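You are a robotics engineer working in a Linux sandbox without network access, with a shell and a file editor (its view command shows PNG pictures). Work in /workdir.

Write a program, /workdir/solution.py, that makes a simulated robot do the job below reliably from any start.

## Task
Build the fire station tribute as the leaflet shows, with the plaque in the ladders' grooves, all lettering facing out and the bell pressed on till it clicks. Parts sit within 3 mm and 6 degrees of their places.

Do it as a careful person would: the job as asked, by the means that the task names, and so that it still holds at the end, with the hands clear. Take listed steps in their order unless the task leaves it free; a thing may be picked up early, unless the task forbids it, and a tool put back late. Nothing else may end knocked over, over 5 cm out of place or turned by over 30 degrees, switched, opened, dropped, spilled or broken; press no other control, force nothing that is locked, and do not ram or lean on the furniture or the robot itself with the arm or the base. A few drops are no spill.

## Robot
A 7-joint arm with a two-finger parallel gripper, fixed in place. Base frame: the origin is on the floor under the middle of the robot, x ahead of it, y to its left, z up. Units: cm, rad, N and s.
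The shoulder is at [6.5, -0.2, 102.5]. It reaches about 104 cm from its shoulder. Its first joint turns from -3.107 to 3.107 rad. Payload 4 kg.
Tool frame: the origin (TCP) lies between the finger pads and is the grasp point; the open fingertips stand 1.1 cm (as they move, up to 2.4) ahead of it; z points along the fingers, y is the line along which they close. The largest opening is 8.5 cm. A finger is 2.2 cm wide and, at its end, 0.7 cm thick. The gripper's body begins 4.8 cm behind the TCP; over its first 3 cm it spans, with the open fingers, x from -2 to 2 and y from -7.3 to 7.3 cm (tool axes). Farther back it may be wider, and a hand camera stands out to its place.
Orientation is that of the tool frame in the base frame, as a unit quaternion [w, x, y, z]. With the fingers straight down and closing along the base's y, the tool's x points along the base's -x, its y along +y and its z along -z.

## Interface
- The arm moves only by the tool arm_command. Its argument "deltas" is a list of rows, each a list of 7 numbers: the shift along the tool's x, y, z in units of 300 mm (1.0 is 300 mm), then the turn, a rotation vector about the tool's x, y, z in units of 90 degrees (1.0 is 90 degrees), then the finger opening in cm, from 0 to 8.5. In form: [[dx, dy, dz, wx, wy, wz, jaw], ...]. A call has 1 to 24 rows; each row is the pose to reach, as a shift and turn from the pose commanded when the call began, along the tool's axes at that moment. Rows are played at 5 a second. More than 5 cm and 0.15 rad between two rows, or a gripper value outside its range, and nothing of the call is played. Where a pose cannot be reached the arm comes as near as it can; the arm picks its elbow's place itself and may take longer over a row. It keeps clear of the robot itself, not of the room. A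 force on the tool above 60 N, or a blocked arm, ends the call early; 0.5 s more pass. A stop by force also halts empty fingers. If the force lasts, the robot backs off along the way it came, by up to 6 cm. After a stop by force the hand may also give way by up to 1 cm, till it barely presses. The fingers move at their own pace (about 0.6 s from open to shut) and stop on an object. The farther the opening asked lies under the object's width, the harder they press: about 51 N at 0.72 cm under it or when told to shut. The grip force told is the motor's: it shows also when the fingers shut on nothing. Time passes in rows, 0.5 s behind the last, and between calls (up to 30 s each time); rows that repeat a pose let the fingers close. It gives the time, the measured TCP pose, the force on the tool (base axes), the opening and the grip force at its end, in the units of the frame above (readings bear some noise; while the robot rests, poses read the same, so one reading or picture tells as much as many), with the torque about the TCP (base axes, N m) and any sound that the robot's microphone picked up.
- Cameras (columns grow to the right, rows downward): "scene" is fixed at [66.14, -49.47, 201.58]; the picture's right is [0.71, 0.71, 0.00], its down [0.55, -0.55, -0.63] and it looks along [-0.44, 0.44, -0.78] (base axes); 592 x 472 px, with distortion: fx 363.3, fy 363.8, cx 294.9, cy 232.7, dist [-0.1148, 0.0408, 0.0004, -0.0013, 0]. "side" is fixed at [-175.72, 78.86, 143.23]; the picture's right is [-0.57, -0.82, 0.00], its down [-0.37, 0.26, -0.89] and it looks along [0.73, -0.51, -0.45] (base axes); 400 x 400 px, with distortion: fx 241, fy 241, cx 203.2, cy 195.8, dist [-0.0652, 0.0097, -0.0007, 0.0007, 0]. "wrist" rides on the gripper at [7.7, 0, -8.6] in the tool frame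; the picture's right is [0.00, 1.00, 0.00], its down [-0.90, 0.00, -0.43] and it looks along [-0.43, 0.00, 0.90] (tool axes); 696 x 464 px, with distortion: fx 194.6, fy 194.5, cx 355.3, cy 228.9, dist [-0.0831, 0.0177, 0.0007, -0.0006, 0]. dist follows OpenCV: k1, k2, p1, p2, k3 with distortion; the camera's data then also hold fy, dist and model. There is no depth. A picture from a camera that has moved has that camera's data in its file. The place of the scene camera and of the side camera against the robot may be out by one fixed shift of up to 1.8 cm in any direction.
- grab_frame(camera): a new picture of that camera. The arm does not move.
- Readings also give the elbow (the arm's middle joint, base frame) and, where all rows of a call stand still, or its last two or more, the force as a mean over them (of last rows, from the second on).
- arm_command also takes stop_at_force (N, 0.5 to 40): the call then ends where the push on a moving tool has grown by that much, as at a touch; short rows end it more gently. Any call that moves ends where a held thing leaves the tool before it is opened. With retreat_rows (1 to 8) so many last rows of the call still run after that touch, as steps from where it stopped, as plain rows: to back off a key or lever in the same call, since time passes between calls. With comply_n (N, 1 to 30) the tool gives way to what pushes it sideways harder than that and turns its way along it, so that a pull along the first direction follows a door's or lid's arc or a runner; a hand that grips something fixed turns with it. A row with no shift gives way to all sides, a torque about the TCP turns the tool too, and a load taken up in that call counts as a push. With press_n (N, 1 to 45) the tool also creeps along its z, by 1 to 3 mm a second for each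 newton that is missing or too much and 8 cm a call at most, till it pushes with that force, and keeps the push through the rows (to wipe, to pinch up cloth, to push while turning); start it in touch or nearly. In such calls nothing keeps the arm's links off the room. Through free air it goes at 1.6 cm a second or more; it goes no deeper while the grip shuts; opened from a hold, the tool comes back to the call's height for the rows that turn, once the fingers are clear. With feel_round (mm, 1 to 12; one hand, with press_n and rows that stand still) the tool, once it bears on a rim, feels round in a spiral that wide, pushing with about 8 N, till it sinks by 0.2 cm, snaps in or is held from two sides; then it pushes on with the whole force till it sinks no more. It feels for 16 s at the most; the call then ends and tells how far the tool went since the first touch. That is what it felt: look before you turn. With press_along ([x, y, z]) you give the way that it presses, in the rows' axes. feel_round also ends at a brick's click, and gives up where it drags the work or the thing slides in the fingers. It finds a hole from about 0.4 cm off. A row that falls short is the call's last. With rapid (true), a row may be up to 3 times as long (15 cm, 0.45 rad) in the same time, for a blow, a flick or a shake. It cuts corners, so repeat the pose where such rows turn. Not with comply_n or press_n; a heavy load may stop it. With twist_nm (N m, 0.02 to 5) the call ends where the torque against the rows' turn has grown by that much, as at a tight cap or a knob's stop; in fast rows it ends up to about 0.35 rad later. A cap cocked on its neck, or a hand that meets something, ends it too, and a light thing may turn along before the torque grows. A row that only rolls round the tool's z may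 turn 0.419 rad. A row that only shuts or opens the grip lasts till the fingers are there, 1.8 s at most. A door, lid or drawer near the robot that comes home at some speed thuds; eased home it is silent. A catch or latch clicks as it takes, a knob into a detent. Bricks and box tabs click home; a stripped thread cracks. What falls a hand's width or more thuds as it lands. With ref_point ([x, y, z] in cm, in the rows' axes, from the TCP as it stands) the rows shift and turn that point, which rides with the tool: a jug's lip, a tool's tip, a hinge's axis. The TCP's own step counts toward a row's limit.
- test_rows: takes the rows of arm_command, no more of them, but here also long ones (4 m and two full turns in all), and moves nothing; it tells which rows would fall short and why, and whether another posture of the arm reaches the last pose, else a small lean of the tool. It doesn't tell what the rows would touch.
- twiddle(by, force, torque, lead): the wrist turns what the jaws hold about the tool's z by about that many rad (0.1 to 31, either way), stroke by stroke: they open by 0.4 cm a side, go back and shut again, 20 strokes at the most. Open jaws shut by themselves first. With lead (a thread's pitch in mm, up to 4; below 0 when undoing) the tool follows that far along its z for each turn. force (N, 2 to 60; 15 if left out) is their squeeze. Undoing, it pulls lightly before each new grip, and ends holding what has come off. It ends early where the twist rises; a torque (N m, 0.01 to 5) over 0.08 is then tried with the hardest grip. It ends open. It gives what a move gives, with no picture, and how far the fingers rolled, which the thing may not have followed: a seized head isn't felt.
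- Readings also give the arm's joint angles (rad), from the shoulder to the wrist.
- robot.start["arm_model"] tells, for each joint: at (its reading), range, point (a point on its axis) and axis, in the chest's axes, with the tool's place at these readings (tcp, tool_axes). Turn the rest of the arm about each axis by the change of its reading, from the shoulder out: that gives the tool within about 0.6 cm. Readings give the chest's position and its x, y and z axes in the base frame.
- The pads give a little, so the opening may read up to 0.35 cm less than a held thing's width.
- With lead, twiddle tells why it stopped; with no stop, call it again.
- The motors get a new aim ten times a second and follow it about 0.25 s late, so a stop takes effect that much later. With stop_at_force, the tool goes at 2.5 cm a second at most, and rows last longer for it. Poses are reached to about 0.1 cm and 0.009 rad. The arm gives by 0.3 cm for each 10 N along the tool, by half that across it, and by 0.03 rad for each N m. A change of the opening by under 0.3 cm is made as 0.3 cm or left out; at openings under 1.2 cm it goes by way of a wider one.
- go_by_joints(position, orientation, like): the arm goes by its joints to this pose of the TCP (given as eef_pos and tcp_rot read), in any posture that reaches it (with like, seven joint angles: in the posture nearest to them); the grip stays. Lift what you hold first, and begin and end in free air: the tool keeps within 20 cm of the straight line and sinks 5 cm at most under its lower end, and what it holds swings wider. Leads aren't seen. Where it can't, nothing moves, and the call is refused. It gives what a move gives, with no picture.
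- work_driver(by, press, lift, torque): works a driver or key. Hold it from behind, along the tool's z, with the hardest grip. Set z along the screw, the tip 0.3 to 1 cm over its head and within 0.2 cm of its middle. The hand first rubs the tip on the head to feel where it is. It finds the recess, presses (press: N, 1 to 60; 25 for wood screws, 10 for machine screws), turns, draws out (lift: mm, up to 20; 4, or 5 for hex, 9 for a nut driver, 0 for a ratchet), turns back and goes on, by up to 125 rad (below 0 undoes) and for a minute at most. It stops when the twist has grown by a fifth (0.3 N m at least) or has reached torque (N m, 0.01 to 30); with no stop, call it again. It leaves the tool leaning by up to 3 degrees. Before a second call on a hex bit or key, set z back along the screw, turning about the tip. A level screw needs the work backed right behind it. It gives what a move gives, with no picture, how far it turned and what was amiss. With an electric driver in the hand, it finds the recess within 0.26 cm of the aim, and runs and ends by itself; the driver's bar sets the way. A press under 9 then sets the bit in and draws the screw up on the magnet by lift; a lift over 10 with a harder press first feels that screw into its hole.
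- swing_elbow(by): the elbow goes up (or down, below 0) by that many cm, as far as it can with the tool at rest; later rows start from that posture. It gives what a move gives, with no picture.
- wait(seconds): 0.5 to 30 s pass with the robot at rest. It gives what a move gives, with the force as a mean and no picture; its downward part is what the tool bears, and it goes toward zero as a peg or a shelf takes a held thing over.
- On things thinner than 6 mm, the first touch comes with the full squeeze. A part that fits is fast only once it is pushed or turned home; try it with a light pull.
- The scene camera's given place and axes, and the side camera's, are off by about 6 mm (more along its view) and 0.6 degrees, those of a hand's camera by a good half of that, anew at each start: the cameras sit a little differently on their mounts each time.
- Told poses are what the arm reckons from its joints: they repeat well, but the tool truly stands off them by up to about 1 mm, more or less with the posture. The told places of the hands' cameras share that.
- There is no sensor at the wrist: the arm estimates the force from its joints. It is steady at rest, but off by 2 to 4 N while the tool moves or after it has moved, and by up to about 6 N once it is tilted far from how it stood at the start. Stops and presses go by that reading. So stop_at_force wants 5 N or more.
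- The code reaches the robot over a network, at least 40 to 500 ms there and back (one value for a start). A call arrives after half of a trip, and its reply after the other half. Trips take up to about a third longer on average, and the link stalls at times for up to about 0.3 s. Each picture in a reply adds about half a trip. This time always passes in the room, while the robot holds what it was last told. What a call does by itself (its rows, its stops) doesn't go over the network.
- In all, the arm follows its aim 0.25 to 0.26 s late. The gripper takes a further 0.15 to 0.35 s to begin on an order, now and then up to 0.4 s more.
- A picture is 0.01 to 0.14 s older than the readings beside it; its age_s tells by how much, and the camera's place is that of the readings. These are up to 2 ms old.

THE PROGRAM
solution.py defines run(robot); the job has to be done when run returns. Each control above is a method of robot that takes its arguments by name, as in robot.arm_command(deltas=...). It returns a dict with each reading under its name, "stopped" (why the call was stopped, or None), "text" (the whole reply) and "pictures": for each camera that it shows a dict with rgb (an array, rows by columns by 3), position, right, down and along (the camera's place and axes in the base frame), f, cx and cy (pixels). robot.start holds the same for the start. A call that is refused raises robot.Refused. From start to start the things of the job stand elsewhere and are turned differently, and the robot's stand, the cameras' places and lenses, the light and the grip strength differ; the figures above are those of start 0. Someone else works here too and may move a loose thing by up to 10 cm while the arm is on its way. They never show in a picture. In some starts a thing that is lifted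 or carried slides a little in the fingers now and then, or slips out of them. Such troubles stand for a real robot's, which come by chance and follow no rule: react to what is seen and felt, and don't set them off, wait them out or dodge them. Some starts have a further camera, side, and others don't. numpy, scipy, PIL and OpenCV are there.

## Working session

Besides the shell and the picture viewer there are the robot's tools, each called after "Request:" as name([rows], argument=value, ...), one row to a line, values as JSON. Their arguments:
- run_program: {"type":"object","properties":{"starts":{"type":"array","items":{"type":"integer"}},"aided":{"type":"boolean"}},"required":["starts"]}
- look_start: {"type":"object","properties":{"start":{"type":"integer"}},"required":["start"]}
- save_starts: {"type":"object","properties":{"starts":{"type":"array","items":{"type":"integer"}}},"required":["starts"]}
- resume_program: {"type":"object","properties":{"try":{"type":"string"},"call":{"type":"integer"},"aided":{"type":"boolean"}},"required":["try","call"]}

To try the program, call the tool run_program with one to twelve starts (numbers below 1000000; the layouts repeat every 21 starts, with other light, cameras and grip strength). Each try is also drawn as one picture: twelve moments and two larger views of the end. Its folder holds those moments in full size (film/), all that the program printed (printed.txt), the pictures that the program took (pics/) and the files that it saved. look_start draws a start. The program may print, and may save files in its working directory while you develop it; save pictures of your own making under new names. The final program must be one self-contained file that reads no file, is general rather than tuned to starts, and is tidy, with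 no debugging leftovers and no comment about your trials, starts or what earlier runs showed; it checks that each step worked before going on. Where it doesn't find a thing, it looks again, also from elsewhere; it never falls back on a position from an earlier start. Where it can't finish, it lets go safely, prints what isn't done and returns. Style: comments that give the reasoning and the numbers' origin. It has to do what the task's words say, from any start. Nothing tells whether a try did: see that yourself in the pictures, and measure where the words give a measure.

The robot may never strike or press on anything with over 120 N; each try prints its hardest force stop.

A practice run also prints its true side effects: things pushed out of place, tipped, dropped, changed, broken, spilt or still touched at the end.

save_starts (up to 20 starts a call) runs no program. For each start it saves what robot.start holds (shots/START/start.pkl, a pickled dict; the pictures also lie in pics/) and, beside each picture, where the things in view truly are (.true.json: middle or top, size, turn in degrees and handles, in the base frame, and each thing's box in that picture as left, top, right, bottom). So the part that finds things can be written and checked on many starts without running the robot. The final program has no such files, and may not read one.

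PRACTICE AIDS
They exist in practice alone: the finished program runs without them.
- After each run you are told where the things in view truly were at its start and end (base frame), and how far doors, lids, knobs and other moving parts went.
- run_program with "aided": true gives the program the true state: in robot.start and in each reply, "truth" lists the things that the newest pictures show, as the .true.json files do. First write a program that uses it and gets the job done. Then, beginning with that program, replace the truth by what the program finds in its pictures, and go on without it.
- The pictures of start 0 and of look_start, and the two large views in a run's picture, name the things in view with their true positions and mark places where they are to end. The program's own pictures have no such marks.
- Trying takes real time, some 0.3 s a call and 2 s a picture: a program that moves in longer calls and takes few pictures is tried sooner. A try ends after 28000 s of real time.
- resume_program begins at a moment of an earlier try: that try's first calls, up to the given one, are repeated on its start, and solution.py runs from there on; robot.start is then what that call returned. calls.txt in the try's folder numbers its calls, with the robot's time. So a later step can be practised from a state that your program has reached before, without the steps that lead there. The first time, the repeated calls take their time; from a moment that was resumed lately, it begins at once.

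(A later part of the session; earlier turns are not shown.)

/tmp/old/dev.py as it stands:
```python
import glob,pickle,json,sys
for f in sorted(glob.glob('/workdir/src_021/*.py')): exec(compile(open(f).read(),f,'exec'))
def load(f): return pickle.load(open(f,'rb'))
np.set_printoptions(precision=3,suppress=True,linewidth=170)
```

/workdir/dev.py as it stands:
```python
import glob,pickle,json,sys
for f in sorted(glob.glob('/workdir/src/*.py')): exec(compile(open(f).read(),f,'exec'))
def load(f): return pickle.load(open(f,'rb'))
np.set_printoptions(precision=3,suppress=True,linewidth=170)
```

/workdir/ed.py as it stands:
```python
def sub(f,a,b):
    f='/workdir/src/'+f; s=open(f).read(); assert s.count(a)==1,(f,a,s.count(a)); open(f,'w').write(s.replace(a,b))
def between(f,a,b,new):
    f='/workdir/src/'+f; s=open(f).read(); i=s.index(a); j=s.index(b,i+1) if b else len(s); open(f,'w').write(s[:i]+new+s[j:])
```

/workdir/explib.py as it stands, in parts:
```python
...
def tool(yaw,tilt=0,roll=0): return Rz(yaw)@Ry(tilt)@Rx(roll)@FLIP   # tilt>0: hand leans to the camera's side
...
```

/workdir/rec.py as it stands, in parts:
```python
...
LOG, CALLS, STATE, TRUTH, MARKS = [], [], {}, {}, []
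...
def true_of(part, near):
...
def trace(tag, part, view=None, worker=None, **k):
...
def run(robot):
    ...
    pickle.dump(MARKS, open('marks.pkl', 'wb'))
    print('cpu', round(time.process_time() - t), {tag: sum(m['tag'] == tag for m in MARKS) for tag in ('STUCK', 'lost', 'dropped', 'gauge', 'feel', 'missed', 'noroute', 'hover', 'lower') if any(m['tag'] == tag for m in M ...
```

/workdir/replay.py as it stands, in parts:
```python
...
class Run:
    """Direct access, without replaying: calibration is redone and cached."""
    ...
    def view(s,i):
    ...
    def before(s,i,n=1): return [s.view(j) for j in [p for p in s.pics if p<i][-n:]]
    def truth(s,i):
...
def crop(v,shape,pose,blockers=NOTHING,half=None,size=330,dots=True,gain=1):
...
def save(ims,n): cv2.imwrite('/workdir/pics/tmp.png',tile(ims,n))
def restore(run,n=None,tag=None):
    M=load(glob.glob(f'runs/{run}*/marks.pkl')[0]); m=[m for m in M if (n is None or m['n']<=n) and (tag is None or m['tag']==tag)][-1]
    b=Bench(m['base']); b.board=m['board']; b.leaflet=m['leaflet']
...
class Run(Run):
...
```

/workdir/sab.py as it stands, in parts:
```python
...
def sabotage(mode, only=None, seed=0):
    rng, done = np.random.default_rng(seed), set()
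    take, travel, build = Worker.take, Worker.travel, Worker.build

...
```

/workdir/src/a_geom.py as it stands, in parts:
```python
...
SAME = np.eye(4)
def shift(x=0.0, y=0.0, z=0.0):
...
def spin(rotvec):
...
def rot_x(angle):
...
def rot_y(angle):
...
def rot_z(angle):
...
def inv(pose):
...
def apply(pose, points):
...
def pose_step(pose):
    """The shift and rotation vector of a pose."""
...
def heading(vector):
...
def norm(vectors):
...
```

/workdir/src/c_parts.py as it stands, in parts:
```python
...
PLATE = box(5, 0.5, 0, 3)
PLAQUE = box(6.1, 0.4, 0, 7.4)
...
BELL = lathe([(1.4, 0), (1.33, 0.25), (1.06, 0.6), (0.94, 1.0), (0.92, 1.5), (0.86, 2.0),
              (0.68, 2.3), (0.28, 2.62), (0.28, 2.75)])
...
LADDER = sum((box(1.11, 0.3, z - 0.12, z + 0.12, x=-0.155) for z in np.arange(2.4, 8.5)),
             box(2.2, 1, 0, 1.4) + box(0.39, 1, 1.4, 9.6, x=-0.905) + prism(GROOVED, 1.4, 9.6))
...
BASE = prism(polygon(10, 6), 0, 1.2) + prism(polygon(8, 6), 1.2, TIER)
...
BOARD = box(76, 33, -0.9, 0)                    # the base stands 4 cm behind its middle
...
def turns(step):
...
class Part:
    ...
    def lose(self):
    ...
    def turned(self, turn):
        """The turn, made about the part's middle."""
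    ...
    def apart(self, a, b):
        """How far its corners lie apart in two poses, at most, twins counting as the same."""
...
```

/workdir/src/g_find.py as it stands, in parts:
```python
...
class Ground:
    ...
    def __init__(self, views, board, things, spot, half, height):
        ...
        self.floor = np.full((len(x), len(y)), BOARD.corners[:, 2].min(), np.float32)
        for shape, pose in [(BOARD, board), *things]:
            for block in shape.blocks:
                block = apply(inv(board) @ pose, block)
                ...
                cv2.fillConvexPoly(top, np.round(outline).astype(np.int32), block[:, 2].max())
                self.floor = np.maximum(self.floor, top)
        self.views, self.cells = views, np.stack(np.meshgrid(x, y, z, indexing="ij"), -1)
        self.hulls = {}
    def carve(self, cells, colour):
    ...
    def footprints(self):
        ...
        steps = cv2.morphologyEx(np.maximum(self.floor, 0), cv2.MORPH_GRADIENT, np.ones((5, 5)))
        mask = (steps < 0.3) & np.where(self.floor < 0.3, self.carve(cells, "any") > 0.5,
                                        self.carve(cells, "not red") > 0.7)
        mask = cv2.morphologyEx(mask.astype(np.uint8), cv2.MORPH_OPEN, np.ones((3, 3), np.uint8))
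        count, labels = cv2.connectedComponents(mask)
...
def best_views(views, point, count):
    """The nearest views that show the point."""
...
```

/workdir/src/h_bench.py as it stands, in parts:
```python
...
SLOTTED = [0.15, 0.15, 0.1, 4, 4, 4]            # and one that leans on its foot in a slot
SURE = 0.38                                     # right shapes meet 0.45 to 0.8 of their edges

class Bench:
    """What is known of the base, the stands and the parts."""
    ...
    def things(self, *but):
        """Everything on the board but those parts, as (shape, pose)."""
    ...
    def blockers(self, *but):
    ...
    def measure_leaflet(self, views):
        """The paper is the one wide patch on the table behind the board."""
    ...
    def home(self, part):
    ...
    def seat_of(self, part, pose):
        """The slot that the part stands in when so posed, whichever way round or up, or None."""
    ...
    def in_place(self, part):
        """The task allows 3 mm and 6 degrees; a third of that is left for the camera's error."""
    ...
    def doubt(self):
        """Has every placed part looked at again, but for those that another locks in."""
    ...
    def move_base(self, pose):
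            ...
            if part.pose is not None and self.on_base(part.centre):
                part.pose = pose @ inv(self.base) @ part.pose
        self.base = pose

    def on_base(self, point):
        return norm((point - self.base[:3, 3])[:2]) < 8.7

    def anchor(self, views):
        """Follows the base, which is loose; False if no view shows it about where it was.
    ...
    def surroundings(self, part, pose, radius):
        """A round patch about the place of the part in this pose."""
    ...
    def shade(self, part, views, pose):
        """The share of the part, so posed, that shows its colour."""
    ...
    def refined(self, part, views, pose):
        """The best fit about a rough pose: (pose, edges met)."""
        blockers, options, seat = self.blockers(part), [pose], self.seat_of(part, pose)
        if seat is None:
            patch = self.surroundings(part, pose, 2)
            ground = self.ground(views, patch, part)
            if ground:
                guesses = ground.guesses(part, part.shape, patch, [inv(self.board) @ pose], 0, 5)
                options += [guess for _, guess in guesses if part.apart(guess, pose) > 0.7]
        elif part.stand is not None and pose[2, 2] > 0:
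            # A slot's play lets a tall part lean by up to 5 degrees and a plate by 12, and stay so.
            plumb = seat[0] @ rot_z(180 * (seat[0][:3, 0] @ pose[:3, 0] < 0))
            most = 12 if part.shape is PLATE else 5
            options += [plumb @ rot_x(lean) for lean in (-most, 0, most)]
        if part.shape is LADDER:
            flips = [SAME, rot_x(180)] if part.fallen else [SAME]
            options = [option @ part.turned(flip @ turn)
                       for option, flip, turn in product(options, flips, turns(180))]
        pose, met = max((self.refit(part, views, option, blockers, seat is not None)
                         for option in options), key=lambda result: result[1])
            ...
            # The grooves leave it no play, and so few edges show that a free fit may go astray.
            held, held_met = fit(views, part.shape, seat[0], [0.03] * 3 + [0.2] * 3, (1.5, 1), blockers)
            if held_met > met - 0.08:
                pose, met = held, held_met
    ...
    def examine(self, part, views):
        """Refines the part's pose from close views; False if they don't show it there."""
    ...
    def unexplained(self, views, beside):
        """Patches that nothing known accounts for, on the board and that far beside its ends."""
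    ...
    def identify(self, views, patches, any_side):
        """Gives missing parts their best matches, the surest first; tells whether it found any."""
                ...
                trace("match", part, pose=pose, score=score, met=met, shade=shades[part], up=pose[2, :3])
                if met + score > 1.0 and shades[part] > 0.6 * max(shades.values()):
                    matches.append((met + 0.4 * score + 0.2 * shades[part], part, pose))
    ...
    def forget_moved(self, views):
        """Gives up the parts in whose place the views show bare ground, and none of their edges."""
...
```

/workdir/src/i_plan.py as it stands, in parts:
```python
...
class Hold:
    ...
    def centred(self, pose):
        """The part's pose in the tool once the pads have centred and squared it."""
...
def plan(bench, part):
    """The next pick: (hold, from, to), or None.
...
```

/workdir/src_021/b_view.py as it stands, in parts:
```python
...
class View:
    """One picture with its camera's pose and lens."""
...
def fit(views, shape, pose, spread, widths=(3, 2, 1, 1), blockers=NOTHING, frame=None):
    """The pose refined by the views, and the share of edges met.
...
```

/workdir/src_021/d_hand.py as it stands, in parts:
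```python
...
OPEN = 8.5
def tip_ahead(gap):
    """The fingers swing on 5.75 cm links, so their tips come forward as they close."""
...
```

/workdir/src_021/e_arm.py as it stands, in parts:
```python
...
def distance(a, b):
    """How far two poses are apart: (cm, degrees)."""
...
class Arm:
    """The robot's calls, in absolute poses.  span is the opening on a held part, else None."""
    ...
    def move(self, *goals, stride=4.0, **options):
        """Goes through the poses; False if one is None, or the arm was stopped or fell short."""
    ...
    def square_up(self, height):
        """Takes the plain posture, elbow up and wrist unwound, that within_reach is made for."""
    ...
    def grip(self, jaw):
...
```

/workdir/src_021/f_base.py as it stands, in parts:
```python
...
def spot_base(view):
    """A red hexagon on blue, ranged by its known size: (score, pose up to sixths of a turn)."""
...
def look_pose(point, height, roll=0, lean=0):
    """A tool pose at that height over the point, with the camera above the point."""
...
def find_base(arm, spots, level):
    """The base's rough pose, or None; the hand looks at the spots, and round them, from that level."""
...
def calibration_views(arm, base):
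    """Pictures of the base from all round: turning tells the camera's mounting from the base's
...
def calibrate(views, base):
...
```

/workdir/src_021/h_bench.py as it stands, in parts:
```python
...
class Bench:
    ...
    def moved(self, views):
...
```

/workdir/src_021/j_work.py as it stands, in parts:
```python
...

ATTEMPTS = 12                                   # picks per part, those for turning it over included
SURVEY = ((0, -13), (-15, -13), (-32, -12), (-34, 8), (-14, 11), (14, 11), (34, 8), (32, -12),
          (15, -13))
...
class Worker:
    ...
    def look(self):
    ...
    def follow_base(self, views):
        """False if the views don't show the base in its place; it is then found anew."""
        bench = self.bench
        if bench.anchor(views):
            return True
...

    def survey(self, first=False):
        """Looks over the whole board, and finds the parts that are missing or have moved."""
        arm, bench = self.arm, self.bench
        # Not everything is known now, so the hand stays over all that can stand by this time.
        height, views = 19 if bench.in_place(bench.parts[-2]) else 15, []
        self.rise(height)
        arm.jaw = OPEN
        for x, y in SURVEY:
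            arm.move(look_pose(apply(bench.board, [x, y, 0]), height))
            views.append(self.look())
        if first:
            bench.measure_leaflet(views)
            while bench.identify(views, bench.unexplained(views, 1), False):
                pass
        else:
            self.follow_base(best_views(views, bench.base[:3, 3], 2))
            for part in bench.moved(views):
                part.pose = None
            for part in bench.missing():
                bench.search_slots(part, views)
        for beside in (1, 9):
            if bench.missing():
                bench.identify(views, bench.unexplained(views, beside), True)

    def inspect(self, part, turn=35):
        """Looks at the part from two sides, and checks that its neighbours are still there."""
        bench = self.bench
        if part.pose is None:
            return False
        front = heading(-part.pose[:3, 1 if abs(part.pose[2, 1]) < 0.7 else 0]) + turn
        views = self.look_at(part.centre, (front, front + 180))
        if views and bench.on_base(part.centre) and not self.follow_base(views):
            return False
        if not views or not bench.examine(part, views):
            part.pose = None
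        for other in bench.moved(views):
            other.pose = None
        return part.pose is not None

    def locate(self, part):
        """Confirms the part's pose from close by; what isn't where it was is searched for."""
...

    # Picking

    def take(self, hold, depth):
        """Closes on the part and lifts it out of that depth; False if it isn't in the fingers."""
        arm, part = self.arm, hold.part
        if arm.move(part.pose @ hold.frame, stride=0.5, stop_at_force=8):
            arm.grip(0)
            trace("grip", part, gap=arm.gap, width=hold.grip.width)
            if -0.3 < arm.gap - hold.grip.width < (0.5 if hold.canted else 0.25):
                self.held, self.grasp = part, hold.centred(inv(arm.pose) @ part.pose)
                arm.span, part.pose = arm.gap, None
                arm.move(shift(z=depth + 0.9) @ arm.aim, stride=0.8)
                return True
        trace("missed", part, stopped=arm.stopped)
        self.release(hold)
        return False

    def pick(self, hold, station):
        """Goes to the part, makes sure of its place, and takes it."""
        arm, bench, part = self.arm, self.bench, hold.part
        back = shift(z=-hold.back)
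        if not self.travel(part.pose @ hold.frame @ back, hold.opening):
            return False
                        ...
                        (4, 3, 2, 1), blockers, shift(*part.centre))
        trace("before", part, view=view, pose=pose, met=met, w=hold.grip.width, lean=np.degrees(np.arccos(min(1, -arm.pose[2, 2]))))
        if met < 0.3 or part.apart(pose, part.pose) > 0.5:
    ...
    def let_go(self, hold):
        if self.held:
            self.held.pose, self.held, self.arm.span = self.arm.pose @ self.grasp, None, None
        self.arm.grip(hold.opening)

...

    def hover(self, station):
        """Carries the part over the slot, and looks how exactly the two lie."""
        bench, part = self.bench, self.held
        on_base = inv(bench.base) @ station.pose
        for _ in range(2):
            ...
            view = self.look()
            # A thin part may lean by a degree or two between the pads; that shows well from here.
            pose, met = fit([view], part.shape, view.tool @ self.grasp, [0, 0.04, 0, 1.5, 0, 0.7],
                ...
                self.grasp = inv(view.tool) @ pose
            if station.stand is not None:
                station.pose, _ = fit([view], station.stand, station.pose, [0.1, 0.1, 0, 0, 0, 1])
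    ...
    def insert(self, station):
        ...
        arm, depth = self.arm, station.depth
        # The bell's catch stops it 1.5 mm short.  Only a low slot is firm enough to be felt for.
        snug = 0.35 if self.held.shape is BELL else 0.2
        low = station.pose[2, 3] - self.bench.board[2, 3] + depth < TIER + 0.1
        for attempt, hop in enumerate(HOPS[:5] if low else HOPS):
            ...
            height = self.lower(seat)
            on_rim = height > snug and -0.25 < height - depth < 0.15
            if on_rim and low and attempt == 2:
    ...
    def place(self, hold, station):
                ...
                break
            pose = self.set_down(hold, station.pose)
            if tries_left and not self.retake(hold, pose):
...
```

```bash
cd /workdir; cat > q.py <<'EOF'
from ed import *
between('h_bench.py','        blockers, options, seat = self.blockers(part), [pose]','        if part.shape is LADDER:\n            flips','''        blockers, options, seat = self.blockers(part), [pose], self.seat_of(part, pose)
        if seat is None:
            patch = self.surroundings(part, pose, 2)
            ground = self.ground(views, patch, part)
            if ground:
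                guesses = ground.guesses(part, part.shape, patch, [inv(self.board) @ pose], 0, 5)
                options += [guess for _, guess in guesses if part.apart(guess, pose) > 0.7]
        elif part.stand is not None:
            plumb = min((seat[0] @ part.turned(turn) for turn in SLAB_TURNS),
                        key=lambda option: distance(option, pose)[1])
            # A slot's play lets a tall part lean by up to 5 degrees and a plate by 12, and stay so.
            most = 12 if part.shape is PLATE else 5
            options += [shift(*seat[0][:3, 3]) @ spin(lean * seat[0][:3, 0])
                        @ shift(*-seat[0][:3, 3]) @ plumb for lean in (-most, 0, most)]
''')
sub('h_bench.py','''            flips = [SAME, rot_x(180)] if part.fallen else [SAME]
            options = [option @ part.turned(flip @ turn)
                       for option, flip, turn in product(options, flips, turns(180))]
''','''            alike = SLAB_TURNS if abs(pose[2, 2]) < 0.8 else turns(180)
            options = [option @ part.turned(turn) for option, turn in product(options, alike)]
''')
sub('h_bench.py','''            held, held_met = fit(views, part.shape, seat[0], [0.03] * 3 + [0.2] * 3, (1.5, 1), blockers)
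''','''            held, held_met = fit(views, PLAQUE, plumb, [0.03] * 3 + [0.2] * 3, (1.5, 1), blockers)
''')
sub('h_bench.py','SURE = 0.38 ','SLAB_TURNS = [SAME, rot_x(180), rot_y(180), rot_z(180)]\nSURE = 0.38 ')

sub('j_work.py','ATTEMPTS = 12                                   # picks per part, those for turning it over included\n',
 'ROUNDS = 250                                    # each looks at a part; a smooth job takes 35\n')
between('j_work.py','    def survey(self','    # Picking','''    def survey(self, first=False):
        """Looks over the whole board, and finds the parts that are missing or have moved."""
        arm, bench = self.arm, self.bench
        # Not everything is known now, so the hand stays well over all that is.
        top = max(apply(pose, shape.corners)[:, 2].max() for shape, pose in bench.things())
        height, views = max(15.5, top - bench.board[2, 3] + 5.5), []
        self.rise(height)
        arm.jaw = OPEN
        for spot in SURVEY:
            # Later rounds look from slightly other places, past what may have hidden a part.
            x, y, roll = self.random.uniform(-1, 1, 3) * [3, 3, 20] * (not first)
            arm.move(look_pose(apply(bench.board, [spot[0] + x, spot[1] + y, 0]), height, roll))
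            views.append(self.look())
        if first:
            bench.measure_leaflet(views)
            while bench.identify(views, bench.unexplained(views, 1), False):
                pass
        else:
            self.follow_base(best_views(views, bench.base[:3, 3], 2))
            bench.forget_moved(views)
        for beside in (1, 9):
            if bench.missing():
                bench.identify(views, bench.unexplained(views, beside), True)
        # What lies on top of something else leaves no patch of its own.
        bench.identify(views, [bench.surroundings(part, part.last, 6) for part in bench.missing()
                               if part.last is not None], True)

    def inspect(self, part, turn):
        """Looks at the part from two sides, and checks that its neighbours are still there."""
        bench = self.bench
        if part.pose is None:
            return False
        front = heading(-part.pose[:3, 1 if abs(part.pose[2, 1]) < 0.7 else 0]) + turn
        views = self.look_at(part.centre, (front, front + 180))
        if views and bench.on_base(part.centre) and not self.follow_base(views):
            return False
        if not views or not bench.examine(part, views):
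            part.lose()
        bench.forget_moved(views)
        return part.pose is not None

    def locate(self, part, side=1):
        """Confirms the part's pose from close by; what isn't where it was is searched for."""
        bench = self.bench
        for turn in (35, -35, 65, -65, 10):
            missing = len(bench.missing())
            if self.inspect(part, side * turn) and len(bench.missing()) == missing:
                return
            trace("lost", part, lost=[other.name for other in bench.missing()])
            self.survey()
        if not self.inspect(part, 35):
            raise Stuck(f"can't find the {part.name}")

''')
between('j_work.py','    def take(self','    def pick(','''    def take(self, hold, depth):
        """Closes on the part and lifts it out of that depth; False if it isn't in the fingers."""
        arm, part = self.arm, hold.part
        if arm.move(part.pose @ hold.frame, stride=0.5, stop_at_force=8):
            arm.grip(0)
            trace("grip", part, gap=arm.gap, width=hold.width)
            # The pads give by up to 3 mm; a pinched part may also turn to a narrower side.
            least, most = (hold.width - 0.3, 0.25) if hold.grip else (0.25, 0.4)
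            if least < arm.gap < hold.width + most:
                self.held, self.grasp = part, hold.centred(inv(arm.pose) @ part.pose)
                arm.span, part.pose = arm.gap, None
                arm.move(shift(z=depth + 0.9) @ arm.aim, stride=0.8)
                return True
            if arm.gap < 0.2:
                part.lose()
        trace("missed", part, stopped=arm.stopped)
        self.release(hold)
        return False

''')
sub('j_work.py','w=hold.grip.width,','w=hold.width, kind="flush" if hold.flush else "grip" if hold.grip else "pinch",')
sub('j_work.py','''        part.pose = pose
        arm.move(pose @ hold.frame @ back, stride=1.5)
''','''        part.pose = pose
        if bench.on_base(part.centre):
            bench.doubt()
        arm.move(pose @ hold.frame @ back, stride=1.5)
''')
sub('j_work.py','''            self.held.pose, self.held, self.arm.span = self.arm.pose @ self.grasp, None, None
''','''            self.held.pose = self.held.last = self.arm.pose @ self.grasp
            self.held = self.arm.span = None
''')
between('j_work.py','            # A thin part may lean by a degree','            if station.stand is not None:','''            self.check_grasp(view)
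''')
sub('j_work.py','''    def hover(self, station):
        """Carries the part over the slot, and looks how exactly the two lie."""
        bench, part = self.bench, self.held
''','''    def check_grasp(self, view):
        """A part may lean by a degree or two between the pads, and may have slid down them."""
        shape = self.held.shape
        pose, met = fit([view], shape, view.tool @ self.grasp, [0, 0.04, 0, 1.5, 0, 0.7], (2, 1, 1),
                        frame=view.tool)
        # One picture hardly tells height from distance, so a slide is taken to go straight down.
        sunk, sunk_met = fit([view], shape, shift(z=-0.3) @ pose, [0, 0, 0.15, 0, 0, 0], (3, 2, 1, 1))
        slide = pose[2, 3] - sunk[2, 3]
        trace("hover", self.held, view=view, held=self.grasp, met=met, slide=slide, sunk=sunk_met, d=pose_step(inv(view.tool) @ pose @ inv(self.grasp))[[1, 3, 5]])
        if slide > 0.15 and sunk_met > met + 0.06:
            self.grasp = inv(view.tool) @ sunk
        elif met > SURE:
            self.grasp = inv(view.tool) @ pose

    def hover(self, station):
        """Carries the part over the slot, and looks how exactly the two lie."""
        bench, part = self.bench, self.held
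''')
sub('j_work.py','''        bench, part = self.bench, self.held
        on_base = inv''','''        bench = self.bench
        on_base = inv''')
sub('j_work.py','''        # The bell's catch stops it 1.5 mm short.  Only a low slot is firm enough to be felt for.
        snug = 0.35 if self.held.shape is BELL else 0.2
''','''        # A stop well under the rim is the slot's floor, even if the part has slid a little.
        snug = min(depth - 0.22, 0.6)
        # Only a low slot is firm enough to be felt for.
''')
sub('j_work.py','-0.25 < height - depth < 0.15','height > depth - 0.25 and height < depth + 0.25')
between('j_work.py','            pose = self.set_down(hold, station.pose)',None,'''            if station.final:
                self.bench.doubt()
            pose = self.set_down(hold, station.pose)
            if tries_left and not self.retake(hold, pose):
                return
        self.release(hold)

    # The whole job

    def advance(self, part):
        """One pick, which brings the part to its place or to a stop on the way there."""
        arm, bench = self.arm, self.bench
        leg = plan(bench, part) if len(part.shunned) < 12 else None
        if leg is None:
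            raise Stuck(f"found no way to take the {part.name}")
        hold, start, end = leg
        trace("plan", part, w=hold.width, tip=apply(hold.frame, [0, 0, tip_ahead(hold.width)]), lean=[round(np.degrees(np.arccos(min(1, -(s.pose @ hold.frame)[2, 2])))) for s in (start, end)], to="final" if end.final else "slot" if end.depth else "aslant" if end.then is not end else "board", up=end.pose[2, :3])
        part.shunned.append(start.pose @ hold.frame)
        try:
            if self.pick(hold, start):
                part.shunned.clear()
                self.place(hold, end)
        except Dropped:
            trace("dropped", part, z=arm.pose[2, 3] - bench.board[2, 3])
            self.release(hold)
            part.lose()
            bench.doubt()
        # Leaning far can leave the elbow or the wrist wound up.
        if np.abs(arm.joints[[2, 4]]).max() > 45:
            trace("square", None, joints=arm.joints)
            arm.square_up(bench.board[2, 3] + 32)
        if part.pose is None:
            self.survey()

    def done(self, part):
        if part.shape is BELL:
            return self.clicked and self.bench.seat_of(part, part.pose) is not None
        return self.bench.in_place(part)

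    def build(self):
        """Always works on the first part that hasn't been seen in its place, till none is left."""
        bench = self.bench
        for _ in range(ROUNDS):
            part = next((part for part in bench.parts if not part.confirmed), None)
            if part is None:
                return
            self.locate(part)
            if not self.done(part) and part.apart(part.pose, bench.home(part)) < 1.5:
                # It isn't pulled out again without a second look, from another side.
                trace("doubt", part, pose=part.pose, off=pose_step(inv(bench.home(part)) @ part.pose))
                self.locate(part, -1)
            trace("seen", part, pose=part.pose, off=pose_step(inv(bench.home(part)) @ part.pose) if self.done(part) else part.pose[2, :3], done=self.done(part))
            part.confirmed = self.done(part)
            if not part.confirmed:
                self.advance(part)
        raise Stuck("too many tries")

    def withdraw(self):
        """Puts down what is still held, right where it is, and takes the hand out of the way."""
        arm = self.arm
        if self.held:
            arm.span = None
            arm.move(shift(z=self.bench.board[2, 3] - arm.aim[2, 3]) @ arm.aim, stride=0.5,
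                     stop_at_force=6)
            arm.grip(arm.gap + 1)
        self.rise(24)


def set_to_work(arm, pictures):
    """Finds the base and calibrates the hand camera on it."""
    arm.square_up(110)
    hints = sorted((spot_base(View(picture)) for picture in pictures), key=lambda hint: -hint[0])
    spots, level = [pose[:3, 3] for score, pose in hints if score > 0.3], arm.pose[2, 3]
    for _ in range(3):
        base = find_base(arm, spots, level)
        if base is not None:
            offset, base, met = calibrate(calibration_views(arm, base), base)
            worker = Worker(arm, Bench(base), offset)
            trace("start", None, worker=worker, met=met)
            if met > 0.45:
                return worker
            worker.rise(24)
    return None


def run(robot):
    worker = set_to_work(Arm(robot), robot.start["pictures"].values())
    if worker is None:
        print("Nothing is built: can't find the base.")
        return
    try:
        worker.survey(first=True)
        worker.build()
        # Later steps may have disturbed earlier ones, so these are looked at once more.
        worker.bench.doubt()
        worker.build()
        print("The tribute is built.")
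    except (Stuck, robot.Refused) as reason:
        left = [part.name for part in worker.bench.parts if not part.confirmed]
        print(f"Stopped: {reason}. Not done, or not checked: {', '.join(left)}.")
    finally:
        worker.withdraw()
''')
EOF
python q.py; cat > goon.py <<'EOF'


_locate, _advance, _done, SKIP = Worker.locate, Worker.advance, Worker.done, set()


def guarded(f):
    def g(self, part, *a):
        if part.name in SKIP: return
        try:
            f(self, part, *a)
        except Stuck as e:
            trace('STUCK', part, why=str(e)); SKIP.add(part.name)
            self.withdraw(); self.held = None
            if part.pose is None: part.pose = shift(z=-30) @ self.bench.home(part)
    return g


Worker.locate, Worker.advance = guarded(_locate), guarded(_advance)
Worker.done = lambda self, part: part.name in SKIP or _done(self, part)
EOF
sed -i 's/take, travel, build = Worker.take, Worker.travel, Worker.build/take, travel = Worker.take, Worker.travel/' sab.py
sed -i "s/'noroute', 'hover', 'lower')/'noroute', 'doubt', 'moved', 'square', 'plan')/" rec.py
./mk.sh "rec.py goon.py"; grep -n "on_rim" src/j_work.py
```

```text
280:            on_rim = height > snug and height > depth - 0.25 and height < depth + 0.25
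281:            if on_rim and low and attempt == 2:
288:            if not on_rim:
```

```bash
cd /workdir; sed -i 's/on_rim = height > snug and height > depth - 0.25 and height < depth + 0.25/on_rim = snug < height and -0.25 < height - depth < 0.5/' src/j_work.py
cat > t15.py <<'EOF'
# first surveys again, with the present finder
from replay import *
import time
for run in sys.argv[1:]:
    r=Run(run,tag='start'); b=r.bench; n=r.m['n']
    views=[r.view(i) for i in [p for p in r.pics if p>=n][:9]]
    TRUTH['now']=sum([r.truth(i) for i in [p for p in r.pics if p>=n][:9]],[])
    del LOG[:]; t=time.time()
    b.measure_leaflet(views)
    while b.identify(views,b.unexplained(views,1),False): pass
    m1=[p.name for p in b.missing()]
    for beside in (1,9):
        if b.missing(): b.identify(views,b.unexplained(views,beside),True)
    import re
    good=[];bad=[]
    for l in LOG:
        m=re.search(r'^\s*\d+ (.{13})match +err\[(.*?)\].*score=([-\d.]+) met=([\d.]+) shade=([\d.]+)',l)
        if m: (good if norm(np.array(m[2].split(),float))<.6 else bad).append((round(float(m[3])+float(m[4]),2),m[1].strip(),m[3],m[4],m[5]))
    err=max(norm(p.centre-true_of(p,p.centre)['centre']) for p in b.parts if p.pose is not None)
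    print(run,f'{time.time()-t:.0f}s',m1,[p.name for p in b.missing()],f'{err:.2f}','weakest',sorted(good)[:2],'minshade',min(good,key=lambda g:float(g[4]))[1::3],'false',sorted(bad)[-1:],flush=True)
EOF
(python t15.py 021_start21 021_start22 021_start23 021_start25 021_start26 > /tmp/a.txt 2>&1 &); python t15.py 021_start27 021_start28 021_start29 021_start30 021_start31; sleep 5; cat /tmp/a.txt
```

```text
021_start27 166s ['black name plate', 'left ladder', 'right ladder'] ['black name plate', 'left ladder', 'right ladder'] 0.40 weakest [(0.67, 'left ladder', '0.3', '0.37', '0.68'), (0.67, 'left ladder', '0.3', '0.37', '0.68')] minshade ('white name p', '0.51') false [(1.2, 'gold name pl', '0.59', '0.61', '0.16')]
021_start28 98s ['left ladder', 'right ladder'] ['left ladder', 'right ladder'] 0.17 weakest [(0.69, 'left ladder', '0.31', '0.38', '0.7'), (0.69, 'left ladder', '0.31', '0.38', '0.7')] minshade ('white name p', '0.47') false [(1.32, 'gold name pl', '0.6', '0.72', '0.21')]
021_start29 130s ['black name plate', 'left ladder', 'right ladder'] ['black name plate', 'left ladder', 'right ladder'] 0.11 weakest [(0.78, 'left ladder', '0.29', '0.49', '0.69'), (0.78, 'left ladder', '0.29', '0.49', '0.69')] minshade ('white name p', '0.49') false [(1.34, 'white name p', '0.62', '0.72', '0.18')]
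021_start30 97s ['left ladder', 'right ladder'] ['left ladder', 'right ladder'] 0.37 weakest [(0.68, 'left ladder', '0.3', '0.38', '0.69'), (0.68, 'left ladder', '0.3', '0.38', '0.69')] minshade ('white name p', '0.49') false [(1.17, 'gold name pl', '0.59', '0.58', '0.26')]
Still running in the background as job /tmp/bash_jobs.1000/1d24d8db34ad (pid 7139).
```

```bash
cd /workdir; pkill -f t15.py; sed -i 's/if met + score > 1.0 and shades/if met > SURE and shades/' src/h_bench.py
cat > q.py <<'EOF'
s=open('t15.py').read()
s=s[:s.index("    err=max")]+'''    err=max(norm(p.centre-true_of(p,p.centre)['centre']) for p in b.parts if p.pose is not None)
    best={}
    for g in good: best[g[1]]=max(best.get(g[1],g),g)
    print(run,f'{time.time()-t:.0f}s',m1,[p.name for p in b.missing()],f'{err:.2f}',' '.join(f'{k[:5]}:{g[2]}/{g[3]}/{g[4]}' for k,g in sorted(best.items())).replace('0.','.'),flush=True)
'''
open('t15.py','w').write(s)
EOF
python q.py; (python t15.py 021_start21 021_start22 021_start23 021_start25 021_start26 > /tmp/a.txt 2>&1 &); timeout 500 python t15.py 021_start27 021_start28 021_start29 021_start30 021_start31; sleep 15; cat /tmp/a.txt
```

```text
021_start27 56s [] [] 0.40 beam:.56/.62/.98 bell:.65/.42/.87 black:.48/.47/.51 digit:.63/.58/.95 digit:.62/.56/.82 gold :.61/.58/.9 hydra:.77/.57/.86 left :.35/.47/.72 plaqu:.54/.52/.74 right:.35/.47/.72 white:.59/.61/.51
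021_start28 34s [] [] 0.17 beam:.57/.71/.99 bell:.69/.62/.99 black:.53/.57/.55 digit:.63/.68/.86 digit:.55/.72/.88 gold :.61/.66/.91 hydra:.77/.54/.88 left :.37/.51/.76 plaqu:.56/.55/.75 right:.37/.51/.76 white:.6/.72/.47
021_start29 43s [] [] 0.11 beam:.59/.63/.99 bell:.64/.43/.9 black:.47/.52/.51 digit:.61/.63/.67 digit:.6/.64/.5 gold :.62/.72/.86 hydra:.7/.54/.83 left :.31/.49/.69 plaqu:.53/.49/.78 right:.31/.49/.69 white:.6/.64/.49
021_start30 38s [] [] 0.37 beam:.57/.72/.99 bell:.68/.43/.98 black:.47/.56/.51 digit:.61/.58/.87 digit:.62/.56/.89 gold :.59/.56/.92 hydra:.77/.5/.9 left :.36/.44/.76 plaqu:.57/.44/.61 right:.36/.44/.76 white:.59/.58/.49
021_start31 37s [] [] 0.30 beam:.58/.64/.95 bell:.68/.54/.95 black:.48/.6/.55 digit:.6/.69/.87 digit:.59/.78/.63 gold :.62/.71/.88 hydra:.78/.56/.87 left :.36/.49/.79 plaqu:.57/.52/.65 right:.36/.49/.79 white:.59/.75/.46
021_start21 43s [] [] 0.17 beam:.52/.69/.98 bell:.68/.48/.91 black:.5/.55/.47 digit:.55/.7/.89 digit:.6/.68/.57 gold :.64/.73/.88 hydra:.76/.55/.87 left :.3/.52/.68 plaqu:.54/.48/.67 right:.3/.52/.68 white:.61/.66/.56
021_start22 38s [] [] 0.24 beam:.75/.76/.99 bell:.7/.45/.62 black:.67/.55/.48 digit:.82/.7/.99 digit:.83/.73/.86 gold :.83/.73/.91 hydra:.85/.54/.91 left :.47/.55/.76 plaqu:.65/.53/.67 right:.47/.55/.76 white:.81/.73/.43
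021_start23 58s ['digit 4'] [] 0.25 beam:.59/.76/1.0 bell:.67/.57/.95 black:.49/.62/.54 digit:.64/.68/.84 digit:.72/.67/.99 gold :.64/.79/.89 hydra:.78/.62/.9 left :.35/.59/.76 plaqu:.57/.53/.68 right:.35/.59/.76 white:.61/.77/.52
021_start25 38s [] [] 0.15 beam:.58/.79/.99 bell:.66/.65/.95 black:.52/.68/.63 digit:.61/.75/.86 digit:.63/.73/.88 gold :.62/.78/.91 hydra:.75/.6/.88 left :.36/.64/.72 plaqu:.57/.6/.73 right:.36/.64/.72 white:.59/.77/.44
```

```bash
cd /workdir; cat > q.py <<'EOF'
from ed import *
between('h_bench.py','            if met > SURE - 0.08:','        for _, part, pose in sorted(matches','''            if met > 0.3:
                shades = {like: self.shade(like, ground.views, pose)
                          for like in self.parts if like.shape is part.shape}
                # Right matches come to over 0.7, the open ladders lowest.
                merit = met + 0.4 * score + 0.2 * shades[part]
                trace("match", part, pose=pose, score=score, met=met, shade=shades[part], merit=merit, up=pose[2, :3])
                if merit > 0.64 and shades[part] > 0.6 * max(shades.values()):
                    matches.append((merit, part, pose))
''')
EOF
python q.py
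cat > t16.py <<'EOF'
# later surveys again, with the present finder: t16.py run [n ...]
from replay import *
import time
run=sys.argv[1]
M=load(glob.glob(f'runs/{run}*/marks.pkl')[0])
ns=[int(a) for a in sys.argv[2:]] or sorted({m['n'] for m in M if m['tag'] in('lost','dropped')})
r=Run(run)
for n in ns:
    b,m=restore(run,n); r.bench=b
    idx=[p for p in r.pics if p>=n][:9]
    views=[r.view(i) for i in idx]
    TRUTH['now']=sum([r.truth(i) for i in idx],[])
    del LOG[:]; t=time.time(); miss=b.missing()
    b.anchor(best_views(views,b.base[:3,3],2)); b.forget_moved(views)
    for beside in (1,9):
        if b.missing(): b.identify(views,b.unexplained(views,beside),True)
    print('==',n,[p.name for p in miss],f'{time.time()-t:.0f}s still',[p.name for p in b.missing()])
    for l in LOG:
        if 'anchor' not in l: print('   ',' '.join(l.split()[1:]).replace('[ ','[')[:150])
EOF
(python t16.py 021_start22 626 707 858 913 > /tmp/a.txt 2>&1 &);  python t16.py 021_start22 50 74 135 169 247 271 481 547; cat /tmp/a.txt
```

```text
== 50 ['black name plate'] 28s still []
    black name p match err[-0.09 0.26 0.3 ] yaw180 tilt6 score=0.4 met=0.51 shade=0.49 merit=0.77 up=[-0.01 0.16 0.99]
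    black name p match err[-8.63 -20.59 0.45] yaw26 tilt6 score=0.39 met=0.32 shade=0.07 merit=0.49 up=[0.34 0.94 -0.04]
    black name p match err[7.91 -14.69 0.34] yaw-60 tilt6 score=0.0 met=0.35 shade=0.0 merit=0.35 up=[-0. -0.22 0.98]
    black name p match err[-0.11 0.26 0.27] yaw-180 tilt6 score=0.47 met=0.52 shade=0.48 merit=0.81 up=[-0. 0.17 0.98]
== 74 ['black name plate'] 33s still []
    black name p match err[-23.41 -9.71 -1.02] yaw180 tilt6 score=0.38 met=0.42 shade=0.36 merit=0.65 up=[-0. -0.27 -0.96]
    black name p match err[-0.09 0.26 0.31] yaw-180 tilt6 score=0.4 met=0.52 shade=0.49 merit=0.78 up=[-0. 0.15 0.99]
    black name p match err[7.92 -14.66 0.33] yaw-60 tilt6 score=-0.0 met=0.36 shade=0.0 merit=0.36 up=[-0. -0.23 0.97]
    black name p match err[-0.09 0.25 0.28] yaw-180 tilt6 score=0.48 met=0.52 shade=0.5 merit=0.81 up=[-0. 0.16 0.99]
== 135 ['black name plate'] 31s still []
    black name p match err[-17.7 33.23 0.59] yaw15 tilt90 score=0.48 met=0.46 shade=0.01 merit=0.65 up=[-0. -0.88 -0.48]
    black name p match err[-26.75 12.06 1.72] yaw42 tilt90 score=0.38 met=0.32 shade=0.06 merit=0.48 up=[0.34 0.94 -0.02]
    black name p match err[-0.09 0.09 -0.02] yaw0 tilt90 score=0.42 met=0.65 shade=0.36 merit=0.89 up=[0. 1. -0.]
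    black name p match err[-10.19 18.02 1.63] yaw-45 tilt90 score=0.0 met=0.36 shade=0.0 merit=0.36 up=[-0. -0.22 0.98]
    black name p match err[-18.17 32.94 0.99] yaw-165 tilt90 score=0.41 met=0.37 shade=0.02 merit=0.53 up=[-0. 0.26 0.97]
== 169 ['black name plate'] 72s still []
    black name p match err[-10.15 32.77 0.26] yaw-173 tilt90 score=0.46 met=0.51 shade=0.01 merit=0.7 up=[-0. 0.95 -0.31]
    black name p match err[-18.97 11.51 1.68] yaw33 tilt90 score=0.37 met=0.31 shade=0.06 merit=0.47 up=[0.34 -0.94 0.01]
    black name p match err[-0.07 0.09 -0.02] yaw-180 tilt90 score=0.44 met=0.71 shade=0.23 merit=0.93 up=[0. -1. -0.]
    black name p match err[-2.4 17.41 1.62] yaw-53 tilt90 score=-0.0 met=0.36 shade=0.0 merit=0.35 up=[-0. -0.23 0.97]
    black name p match err[-10.37 32.33 0.94] yaw-173 tilt90 score=0.38 met=0.38 shade=0.02 merit=0.53 up=[-0. 0.26 0.96]
    black name p match err[-41.32 30.4 1.31] yaw-95 tilt90 score=0.48 met=0.47 shade=0.31 merit=0.73 up=[-0.96 -0.27 -0.06]
    black name p match err[-10.15 32.77 0.26] yaw-173 tilt90 score=0.46 met=0.51 shade=0.01 merit=0.7 up=[-0. 0.95 -0.31]
    black name p match err[-19.17 10.79 1.74] yaw30 tilt90 score=0.39 met=0.32 shade=0.05 merit=0.49 up=[0.35 -0.93 0.08]
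    black name p match err[-0.07 0.09 -0.02] yaw-180 tilt90 score=0.44 met=0.71 shade=0.23 merit=0.93 up=[0. -1. -0.]
    black name p match err[-2.4 17.41 1.62] yaw-53 tilt90 score=-0.0 met=0.36 shade=0.0 merit=0.35 up=[-0. -0.23 0.97]
    black name p match err[-10.37 32.33 0.94] yaw-173 tilt90 score=0.38 met=0.38 shade=0.02 merit=0.53 up=[-0. 0.26 0.96]
== 247 ['gold name plate'] 37s still []
    gold name pl match err[-28.65 12.91 1.3 ] yaw-63 tilt90 score=0.37 met=0.49 shade=0.01 merit=0.64 up=[-0.96 -0.27 0.12]
    gold name pl match err[-5.7 23.65 0.55] yaw3 tilt90 score=0.48 met=0.46 shade=0.34 merit=0.72 up=[0. -0.88 -0.48]
    gold name pl match err[-0.05 0.16 -0.02] yaw180 tilt90 score=0.88 met=0.81 shade=0.81 merit=1.32 up=[-0. -1. 0.]
    gold name pl match err[3.49 1.01 1.73] yaw4 tilt90 score=0.0 met=0.44 shade=0.0 merit=0.44 up=[-0.05 0.19 0.98]
    gold name pl match err[-6.26 23.24 0.95] yaw-177 tilt90 score=0.42 met=0.38 shade=0.57 merit=0.65 up=[-0. 0.03 1. ]
    gold name pl match err[-16.34 12.92 1.12] yaw3 tilt90 score=0.29 met=0.43 shade=0.39 merit=0.62 up=[-0.06 0.26 0.96]
== 271 ['gold name plate'] 29s still []
    gold name pl match err[-5.74 23.57 0.28] yaw3 tilt90 score=0.47 met=0.47 shade=0.32 merit=0.72 up=[0. -0.95 -0.31]
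    gold name pl match err[-14.74 2.7 1.86] yaw34 tilt90 score=0.38 met=0.3 shade=0.69 merit=0.59 up=[0.4 -0.92 -0.03]
    gold name pl match err[-0.05 0.17 -0.02] yaw180 tilt90 score=0.89 met=0.81 shade=0.84 merit=1.34 up=[-0. -1. 0.]
    gold name pl match err[3.4 0.93 1.67] yaw4 tilt90 score=-0.0 met=0.51 shade=0.0 merit=0.51 up=[-0.03 0.31 0.95]
    gold name pl match err[-6.18 23.32 0.95] yaw-177 tilt90 score=0.43 met=0.38 shade=0.55 merit=0.66 up=[-0. 0.27 0.96]
    gold name pl match err[-16.36 12.9 1.13] yaw3 tilt90 score=0.29 met=0.43 shade=0.4 merit=0.62 up=[-0.07 0.25 0.97]
== 481 ['white name plate'] 59s still []
    white name p match err[-6.01 5.13 0.25] yaw163 tilt0 score=0.49 met=0.42 shade=0.33 merit=0.68 up=[-0. 0.55 0.83]
    white name p match err[-0.72 10.55 -0.73] yaw-17 tilt0 score=0.48 met=0.45 shade=0.33 merit=0.71 up=[-0. -0.88 -0.48]
    white name p match err[-0.08 0.14 -0.07] yaw-180 tilt0 score=0.78 met=0.71 shade=0.74 merit=1.17 up=[0. 0. -1.]
    white name p match err[-9.73 -10.63 0.45] yaw10 tilt0 score=0.38 met=0.3 shade=0.05 merit=0.46 up=[0.34 0.94 -0.02]
    white name p match err[4.95 -12.93 -1.32] yaw160 tilt0 score=0.88 met=0.79 shade=0.41 merit=1.23 up=[-0. -1. 0.]
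    white name p match err[15.89 -14.24 0.33] yaw43 tilt0 score=-0.0 met=0.33 shade=0.06 merit=0.34 up=[0.01 0.25 0.97]
    white name p match err[-1.17 10.24 -0.35] yaw163 tilt0 score=0.39 met=0.38 shade=0.39 merit=0.62 up=[-0.01 0.27 0.96]
    white name p match err[-5.99 5.27 -0.23] yaw-15 tilt0 score=0.45 met=0.34 shade=0.28 merit=0.58 up=[-0.06 -0.21 0.98]
== 547 ['digit 4'] 52s still []
    digit 4 match err[-28.47 31.07 0.76] yaw-102 tilt0 score=0.49 met=0.36 shade=0.56 merit=0.67 up=[-0.35 -0.04 -0.93]
    digit 4 match err[-22.66 35.27 1.04] yaw-70 tilt0 score=0.6 met=0.33 shade=0.64 merit=0.7 up=[-0.98 -0.1 -0.16]
    digit 4 match err[-22.52 25.84 0.45] yaw-139 tilt0 score=0.56 met=0.33 shade=0.0 merit=0.55 up=[0.83 -0.42 -0.37]
    digit 4 match err[-16.74 12.7 1.02] yaw115 tilt0 score=0.7 met=0.48 shade=0.79 merit=0.92 up=[-0.97 -0.14 -0.19]
    digit 4 match err[-0.09 0.19 -0.07] yaw-0 tilt0 score=0.81 met=0.7 shade=0.92 merit=1.21 up=[-0. 0. 1.]
```

```bash
cd /workdir; sleep 20; cat /tmp/a.txt | cut -c1-125; cat > q.py <<'EOF'
from replay import *
r=Run('021_start22',247); b=r.bench
views=[r.view(i) for i in [p for p in r.pics if p>=247][:9]]
P=b.unexplained(views,1)
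ims=[]
for patch in P:
    c=apply(b.board,[*patch.mean(0),0]); print(len(patch)*.04,patch.mean(0))
    near=min((p for p in b.parts if p.stand_pose is not None),key=lambda p:norm(p.stand_pose[:3,3]-c))
    for v in best_views(views,c,2): ims.append(crop(v,near.stand,near.stand_pose,size=300,half=5))
save(ims,4)
EOF
python q.py
```

```text
1.32 [-30.45 -18.82]
5.6000000000000005 [-22.5   5. ]
3.3200000000000003 [-14.34 -16.03]
17.56 [-1.83 -6.82]
2.6 [26.86 -6.8 ]
```

View /workdir/pics/tmp.png

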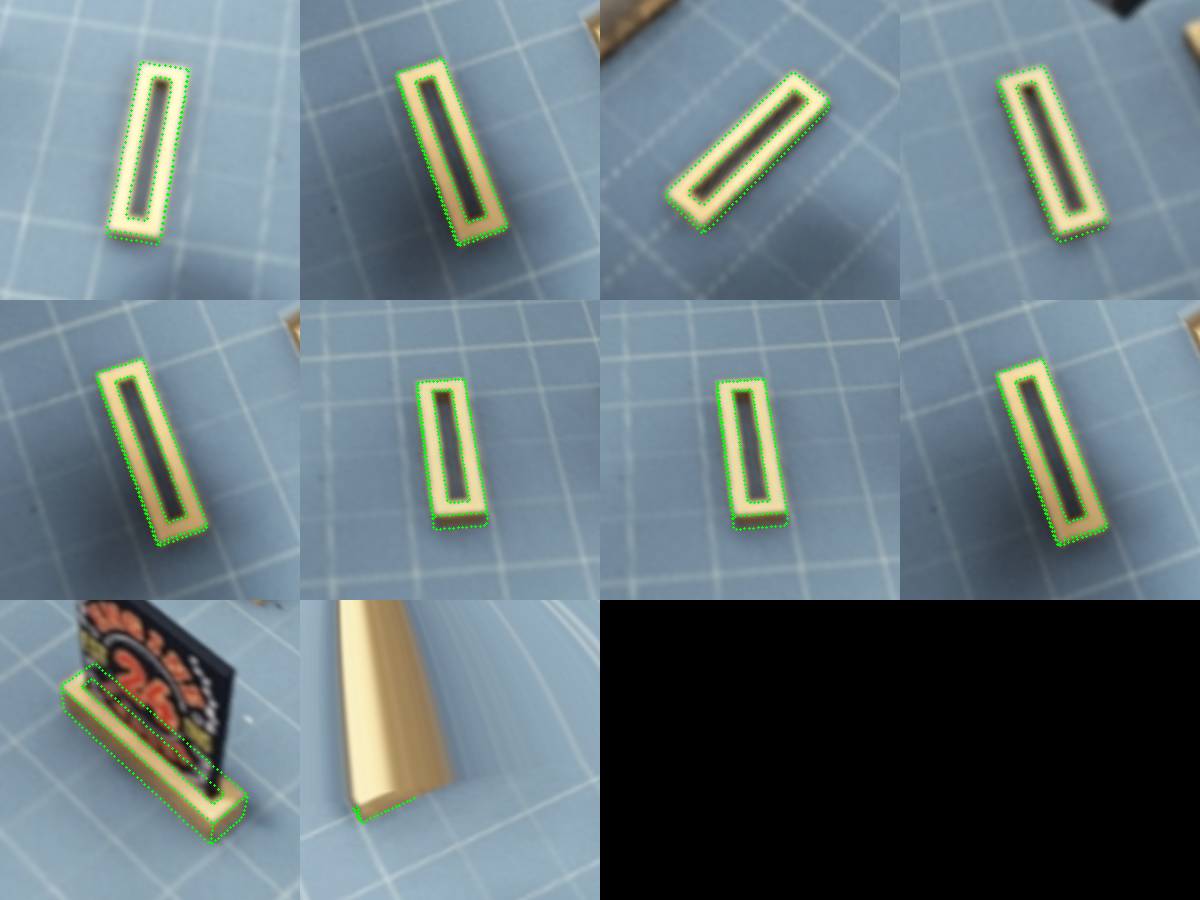

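```bash
cd /workdir; cat /tmp/a.txt | cut -c1-125; cat > q.py <<'EOF'
from ed import *
sub('g_find.py','''                self.floor = np.maximum(self.floor, top)
''','''                self.occupied |= (top > self.floor) & (shape not in (BOARD, BASE))
                self.floor = np.maximum(self.floor, top)
''')
sub('g_find.py','''        for shape, pose in [(BOARD, board), *things]:
''','''        self.occupied = np.zeros(self.floor.shape, bool)
        for shape, pose in [(BOARD, board), *things]:
''')
sub('g_find.py','''        mask = (steps < 0.3) & np.where(self.floor < 0.3, self.carve(cells, "any") > 0.5,
                                        self.carve(cells, "not red") > 0.7)
''','''        mask = (steps < 0.3) & ~self.occupied & np.where(
            self.floor < 0.3, self.carve(cells, "any") > 0.5, self.carve(cells, "not red") > 0.7)
''')
EOF
python q.py; ps aux | grep t16 | head -3
```

```text
== 626 ['hydrant'] 104s still []
    hydrant match err[-0.09 0.11 -0.07] yaw1 tilt92 score=0.88 met=0.51 shade=0.88 merit=1.04 up=[0.73 0.68 -0.01]
== 707 ['hydrant'] 106s still []
    hydrant match err[-0.16 0.39 -0.05] yaw4 tilt92 score=0.88 met=0.53 shade=0.91 merit=1.07 up=[-0.84 0.54 -0.01]
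== 858 ['right ladder'] 150s still []
    right ladder match err[-17.25 7.32 -4.62] yaw-90 tilt0 score=0.29 met=0.32 shade=0.63 merit=0.56 up=[-0.83 0.55 -0. ]
    right ladder match err[-0.11 0.15 -0.07] yaw1 tilt0 score=0.22 met=0.53 shade=0.98 merit=0.82 up=[0. 0. 1.]
== 913 ['plaque'] 34s still []
    plaque match err[-26.42 43.6 2.83] yaw-90 tilt90 score=0.23 met=0.41 shade=0.02 merit=0.5 up=[-0.8 -0.6 -0.02]
    plaque match err[-16.17 23.79 0.32] yaw92 tilt90 score=0.29 met=0.42 shade=0.0 merit=0.54 up=[0.07 -0.99 0.12]
    plaque match err[-0.05 0.19 -0.07] yaw-0 tilt90 score=0.49 met=0.69 shade=1.0 merit=1.09 up=[0. -1. -0.]
    plaque match err[-5.79 32.5 6.43] yaw5 tilt90 score=0.11 met=0.35 shade=0.0 merit=0.4 up=[-0. -0. 1.]
agent     7373  0.0  0.0   4320  2688 ?        S    23:36   0:00 grep t16
```

```bash
cd /workdir; cat > q.py <<'EOF'
from replay import *
for run,n,k in (('021_start22',74,0),('021_start29',372,8),('021_start31',435,8),('021_start27',475,10)):
    r=Run(run,n-1); b=r.bench; p=b.parts[k]; views=r.before(n,2); TRUTH['now']=r.truth(n-1)
    if p.pose is None: p.pose=b.home(p) if k else p.stand_pose
    if k: b.anchor(views)
    del LOG[:]; ok=b.examine(p,views); trace('seen',p,pose=p.pose,up=p.pose[2,:3],ok=ok,inp=b.in_place(p)); print('\n'.join(l for l in LOG if 'letters' not in l))
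# slides
for run in ('021_start31','021_start22','021_start27','021_start25'):
    M=load(glob.glob(f'runs/{run}*/marks.pkl')[0]); r=Run(run)
    for m in M:
        if m['tag']!='hover': continue
        p=next(p for p in r.bench.parts if p.name==m['part']); v=r.before(m['n'],1)[0]; TRUTH['now']=r.truth(m['n']-1)
        w=Worker.__new__(Worker); w.held=p; w.grasp=m['grasp']; del LOG[:]
        w.check_grasp(v); c0=apply(v.tool@m['grasp'],p.middle); c1=apply(v.tool@w.grasp,p.middle); t=true_of(p,c0)
        if t and (abs(c0[2]-t['centre'][2])>.18 or abs(c1[2]-c0[2])>.1): print(run,m['n'],p.name,'err before',c0-t['centre'],'after',c1-t['centre'],t['tilt'],LOG[0].split('hover')[1][:45])
EOF
python q.py
```

```text
   0 black name p examine  met=0.58 shade=0.61
   0 black name p seen     err[ 0.06  0.21 -0.07] yaw1 tilt6 up=[-0. -0.  1.] ok=True inp=False
   0 plaque       examine  met=0.51 shade=0.55
   0 plaque       seen     err[-0.12  0.02  0.  ] yaw1 tilt0 up=[ 0. -0.  1.] ok=True inp=True
   0 plaque       examine  met=0.46 shade=0.61
   0 plaque       seen     err[-0.03  0.08 -0.01] yaw-0 tilt0 up=[-0. -0.  1.] ok=True inp=True
   0 bell         examine  met=0.43 shade=0.95
   0 bell         seen     err[ 0.1  -0.11 -0.03] yaw46 tilt0 up=[-0.  0.  1.] ok=True inp=TrueTraceback (most recent call last):
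  File "/workdir/q.py", line 14, in <module>
    w.check_grasp(v); c0=apply(v.tool@m['grasp'],p.middle); c1=apply(v.tool@w.grasp,p.middle); t=true_of(p,c0)
    ~~~~~~~~~~~~~^^^
  File "/workdir/src/j_work.py", line 244, in check_grasp
    trace("hover", self.held, view=view, held=self.grasp, met=met, slide=slide, sunk=sunk_met, d=pose_step(inv(view.tool) @ pose @ inv(self.grasp))[[1, 3, 5]])
    ~~~~~^^^^^^^^^^^^^^^^^^^^^^^^^^^^^^^^^^^^^^^^^^^^^^^^^^^^^^^^^^^^^^^^^^^^^^^^^^^^^^^^^^^^^^^^^^^^^^^^^^^^^^^^^^^^^^^^^^^^^^^^^^^^^^^^^^^^^^^^^^^^^^^^^^^^^^
  File "<string>", line 22, in trace
AttributeError: 'NoneType' object has no attribute 'arm'
```

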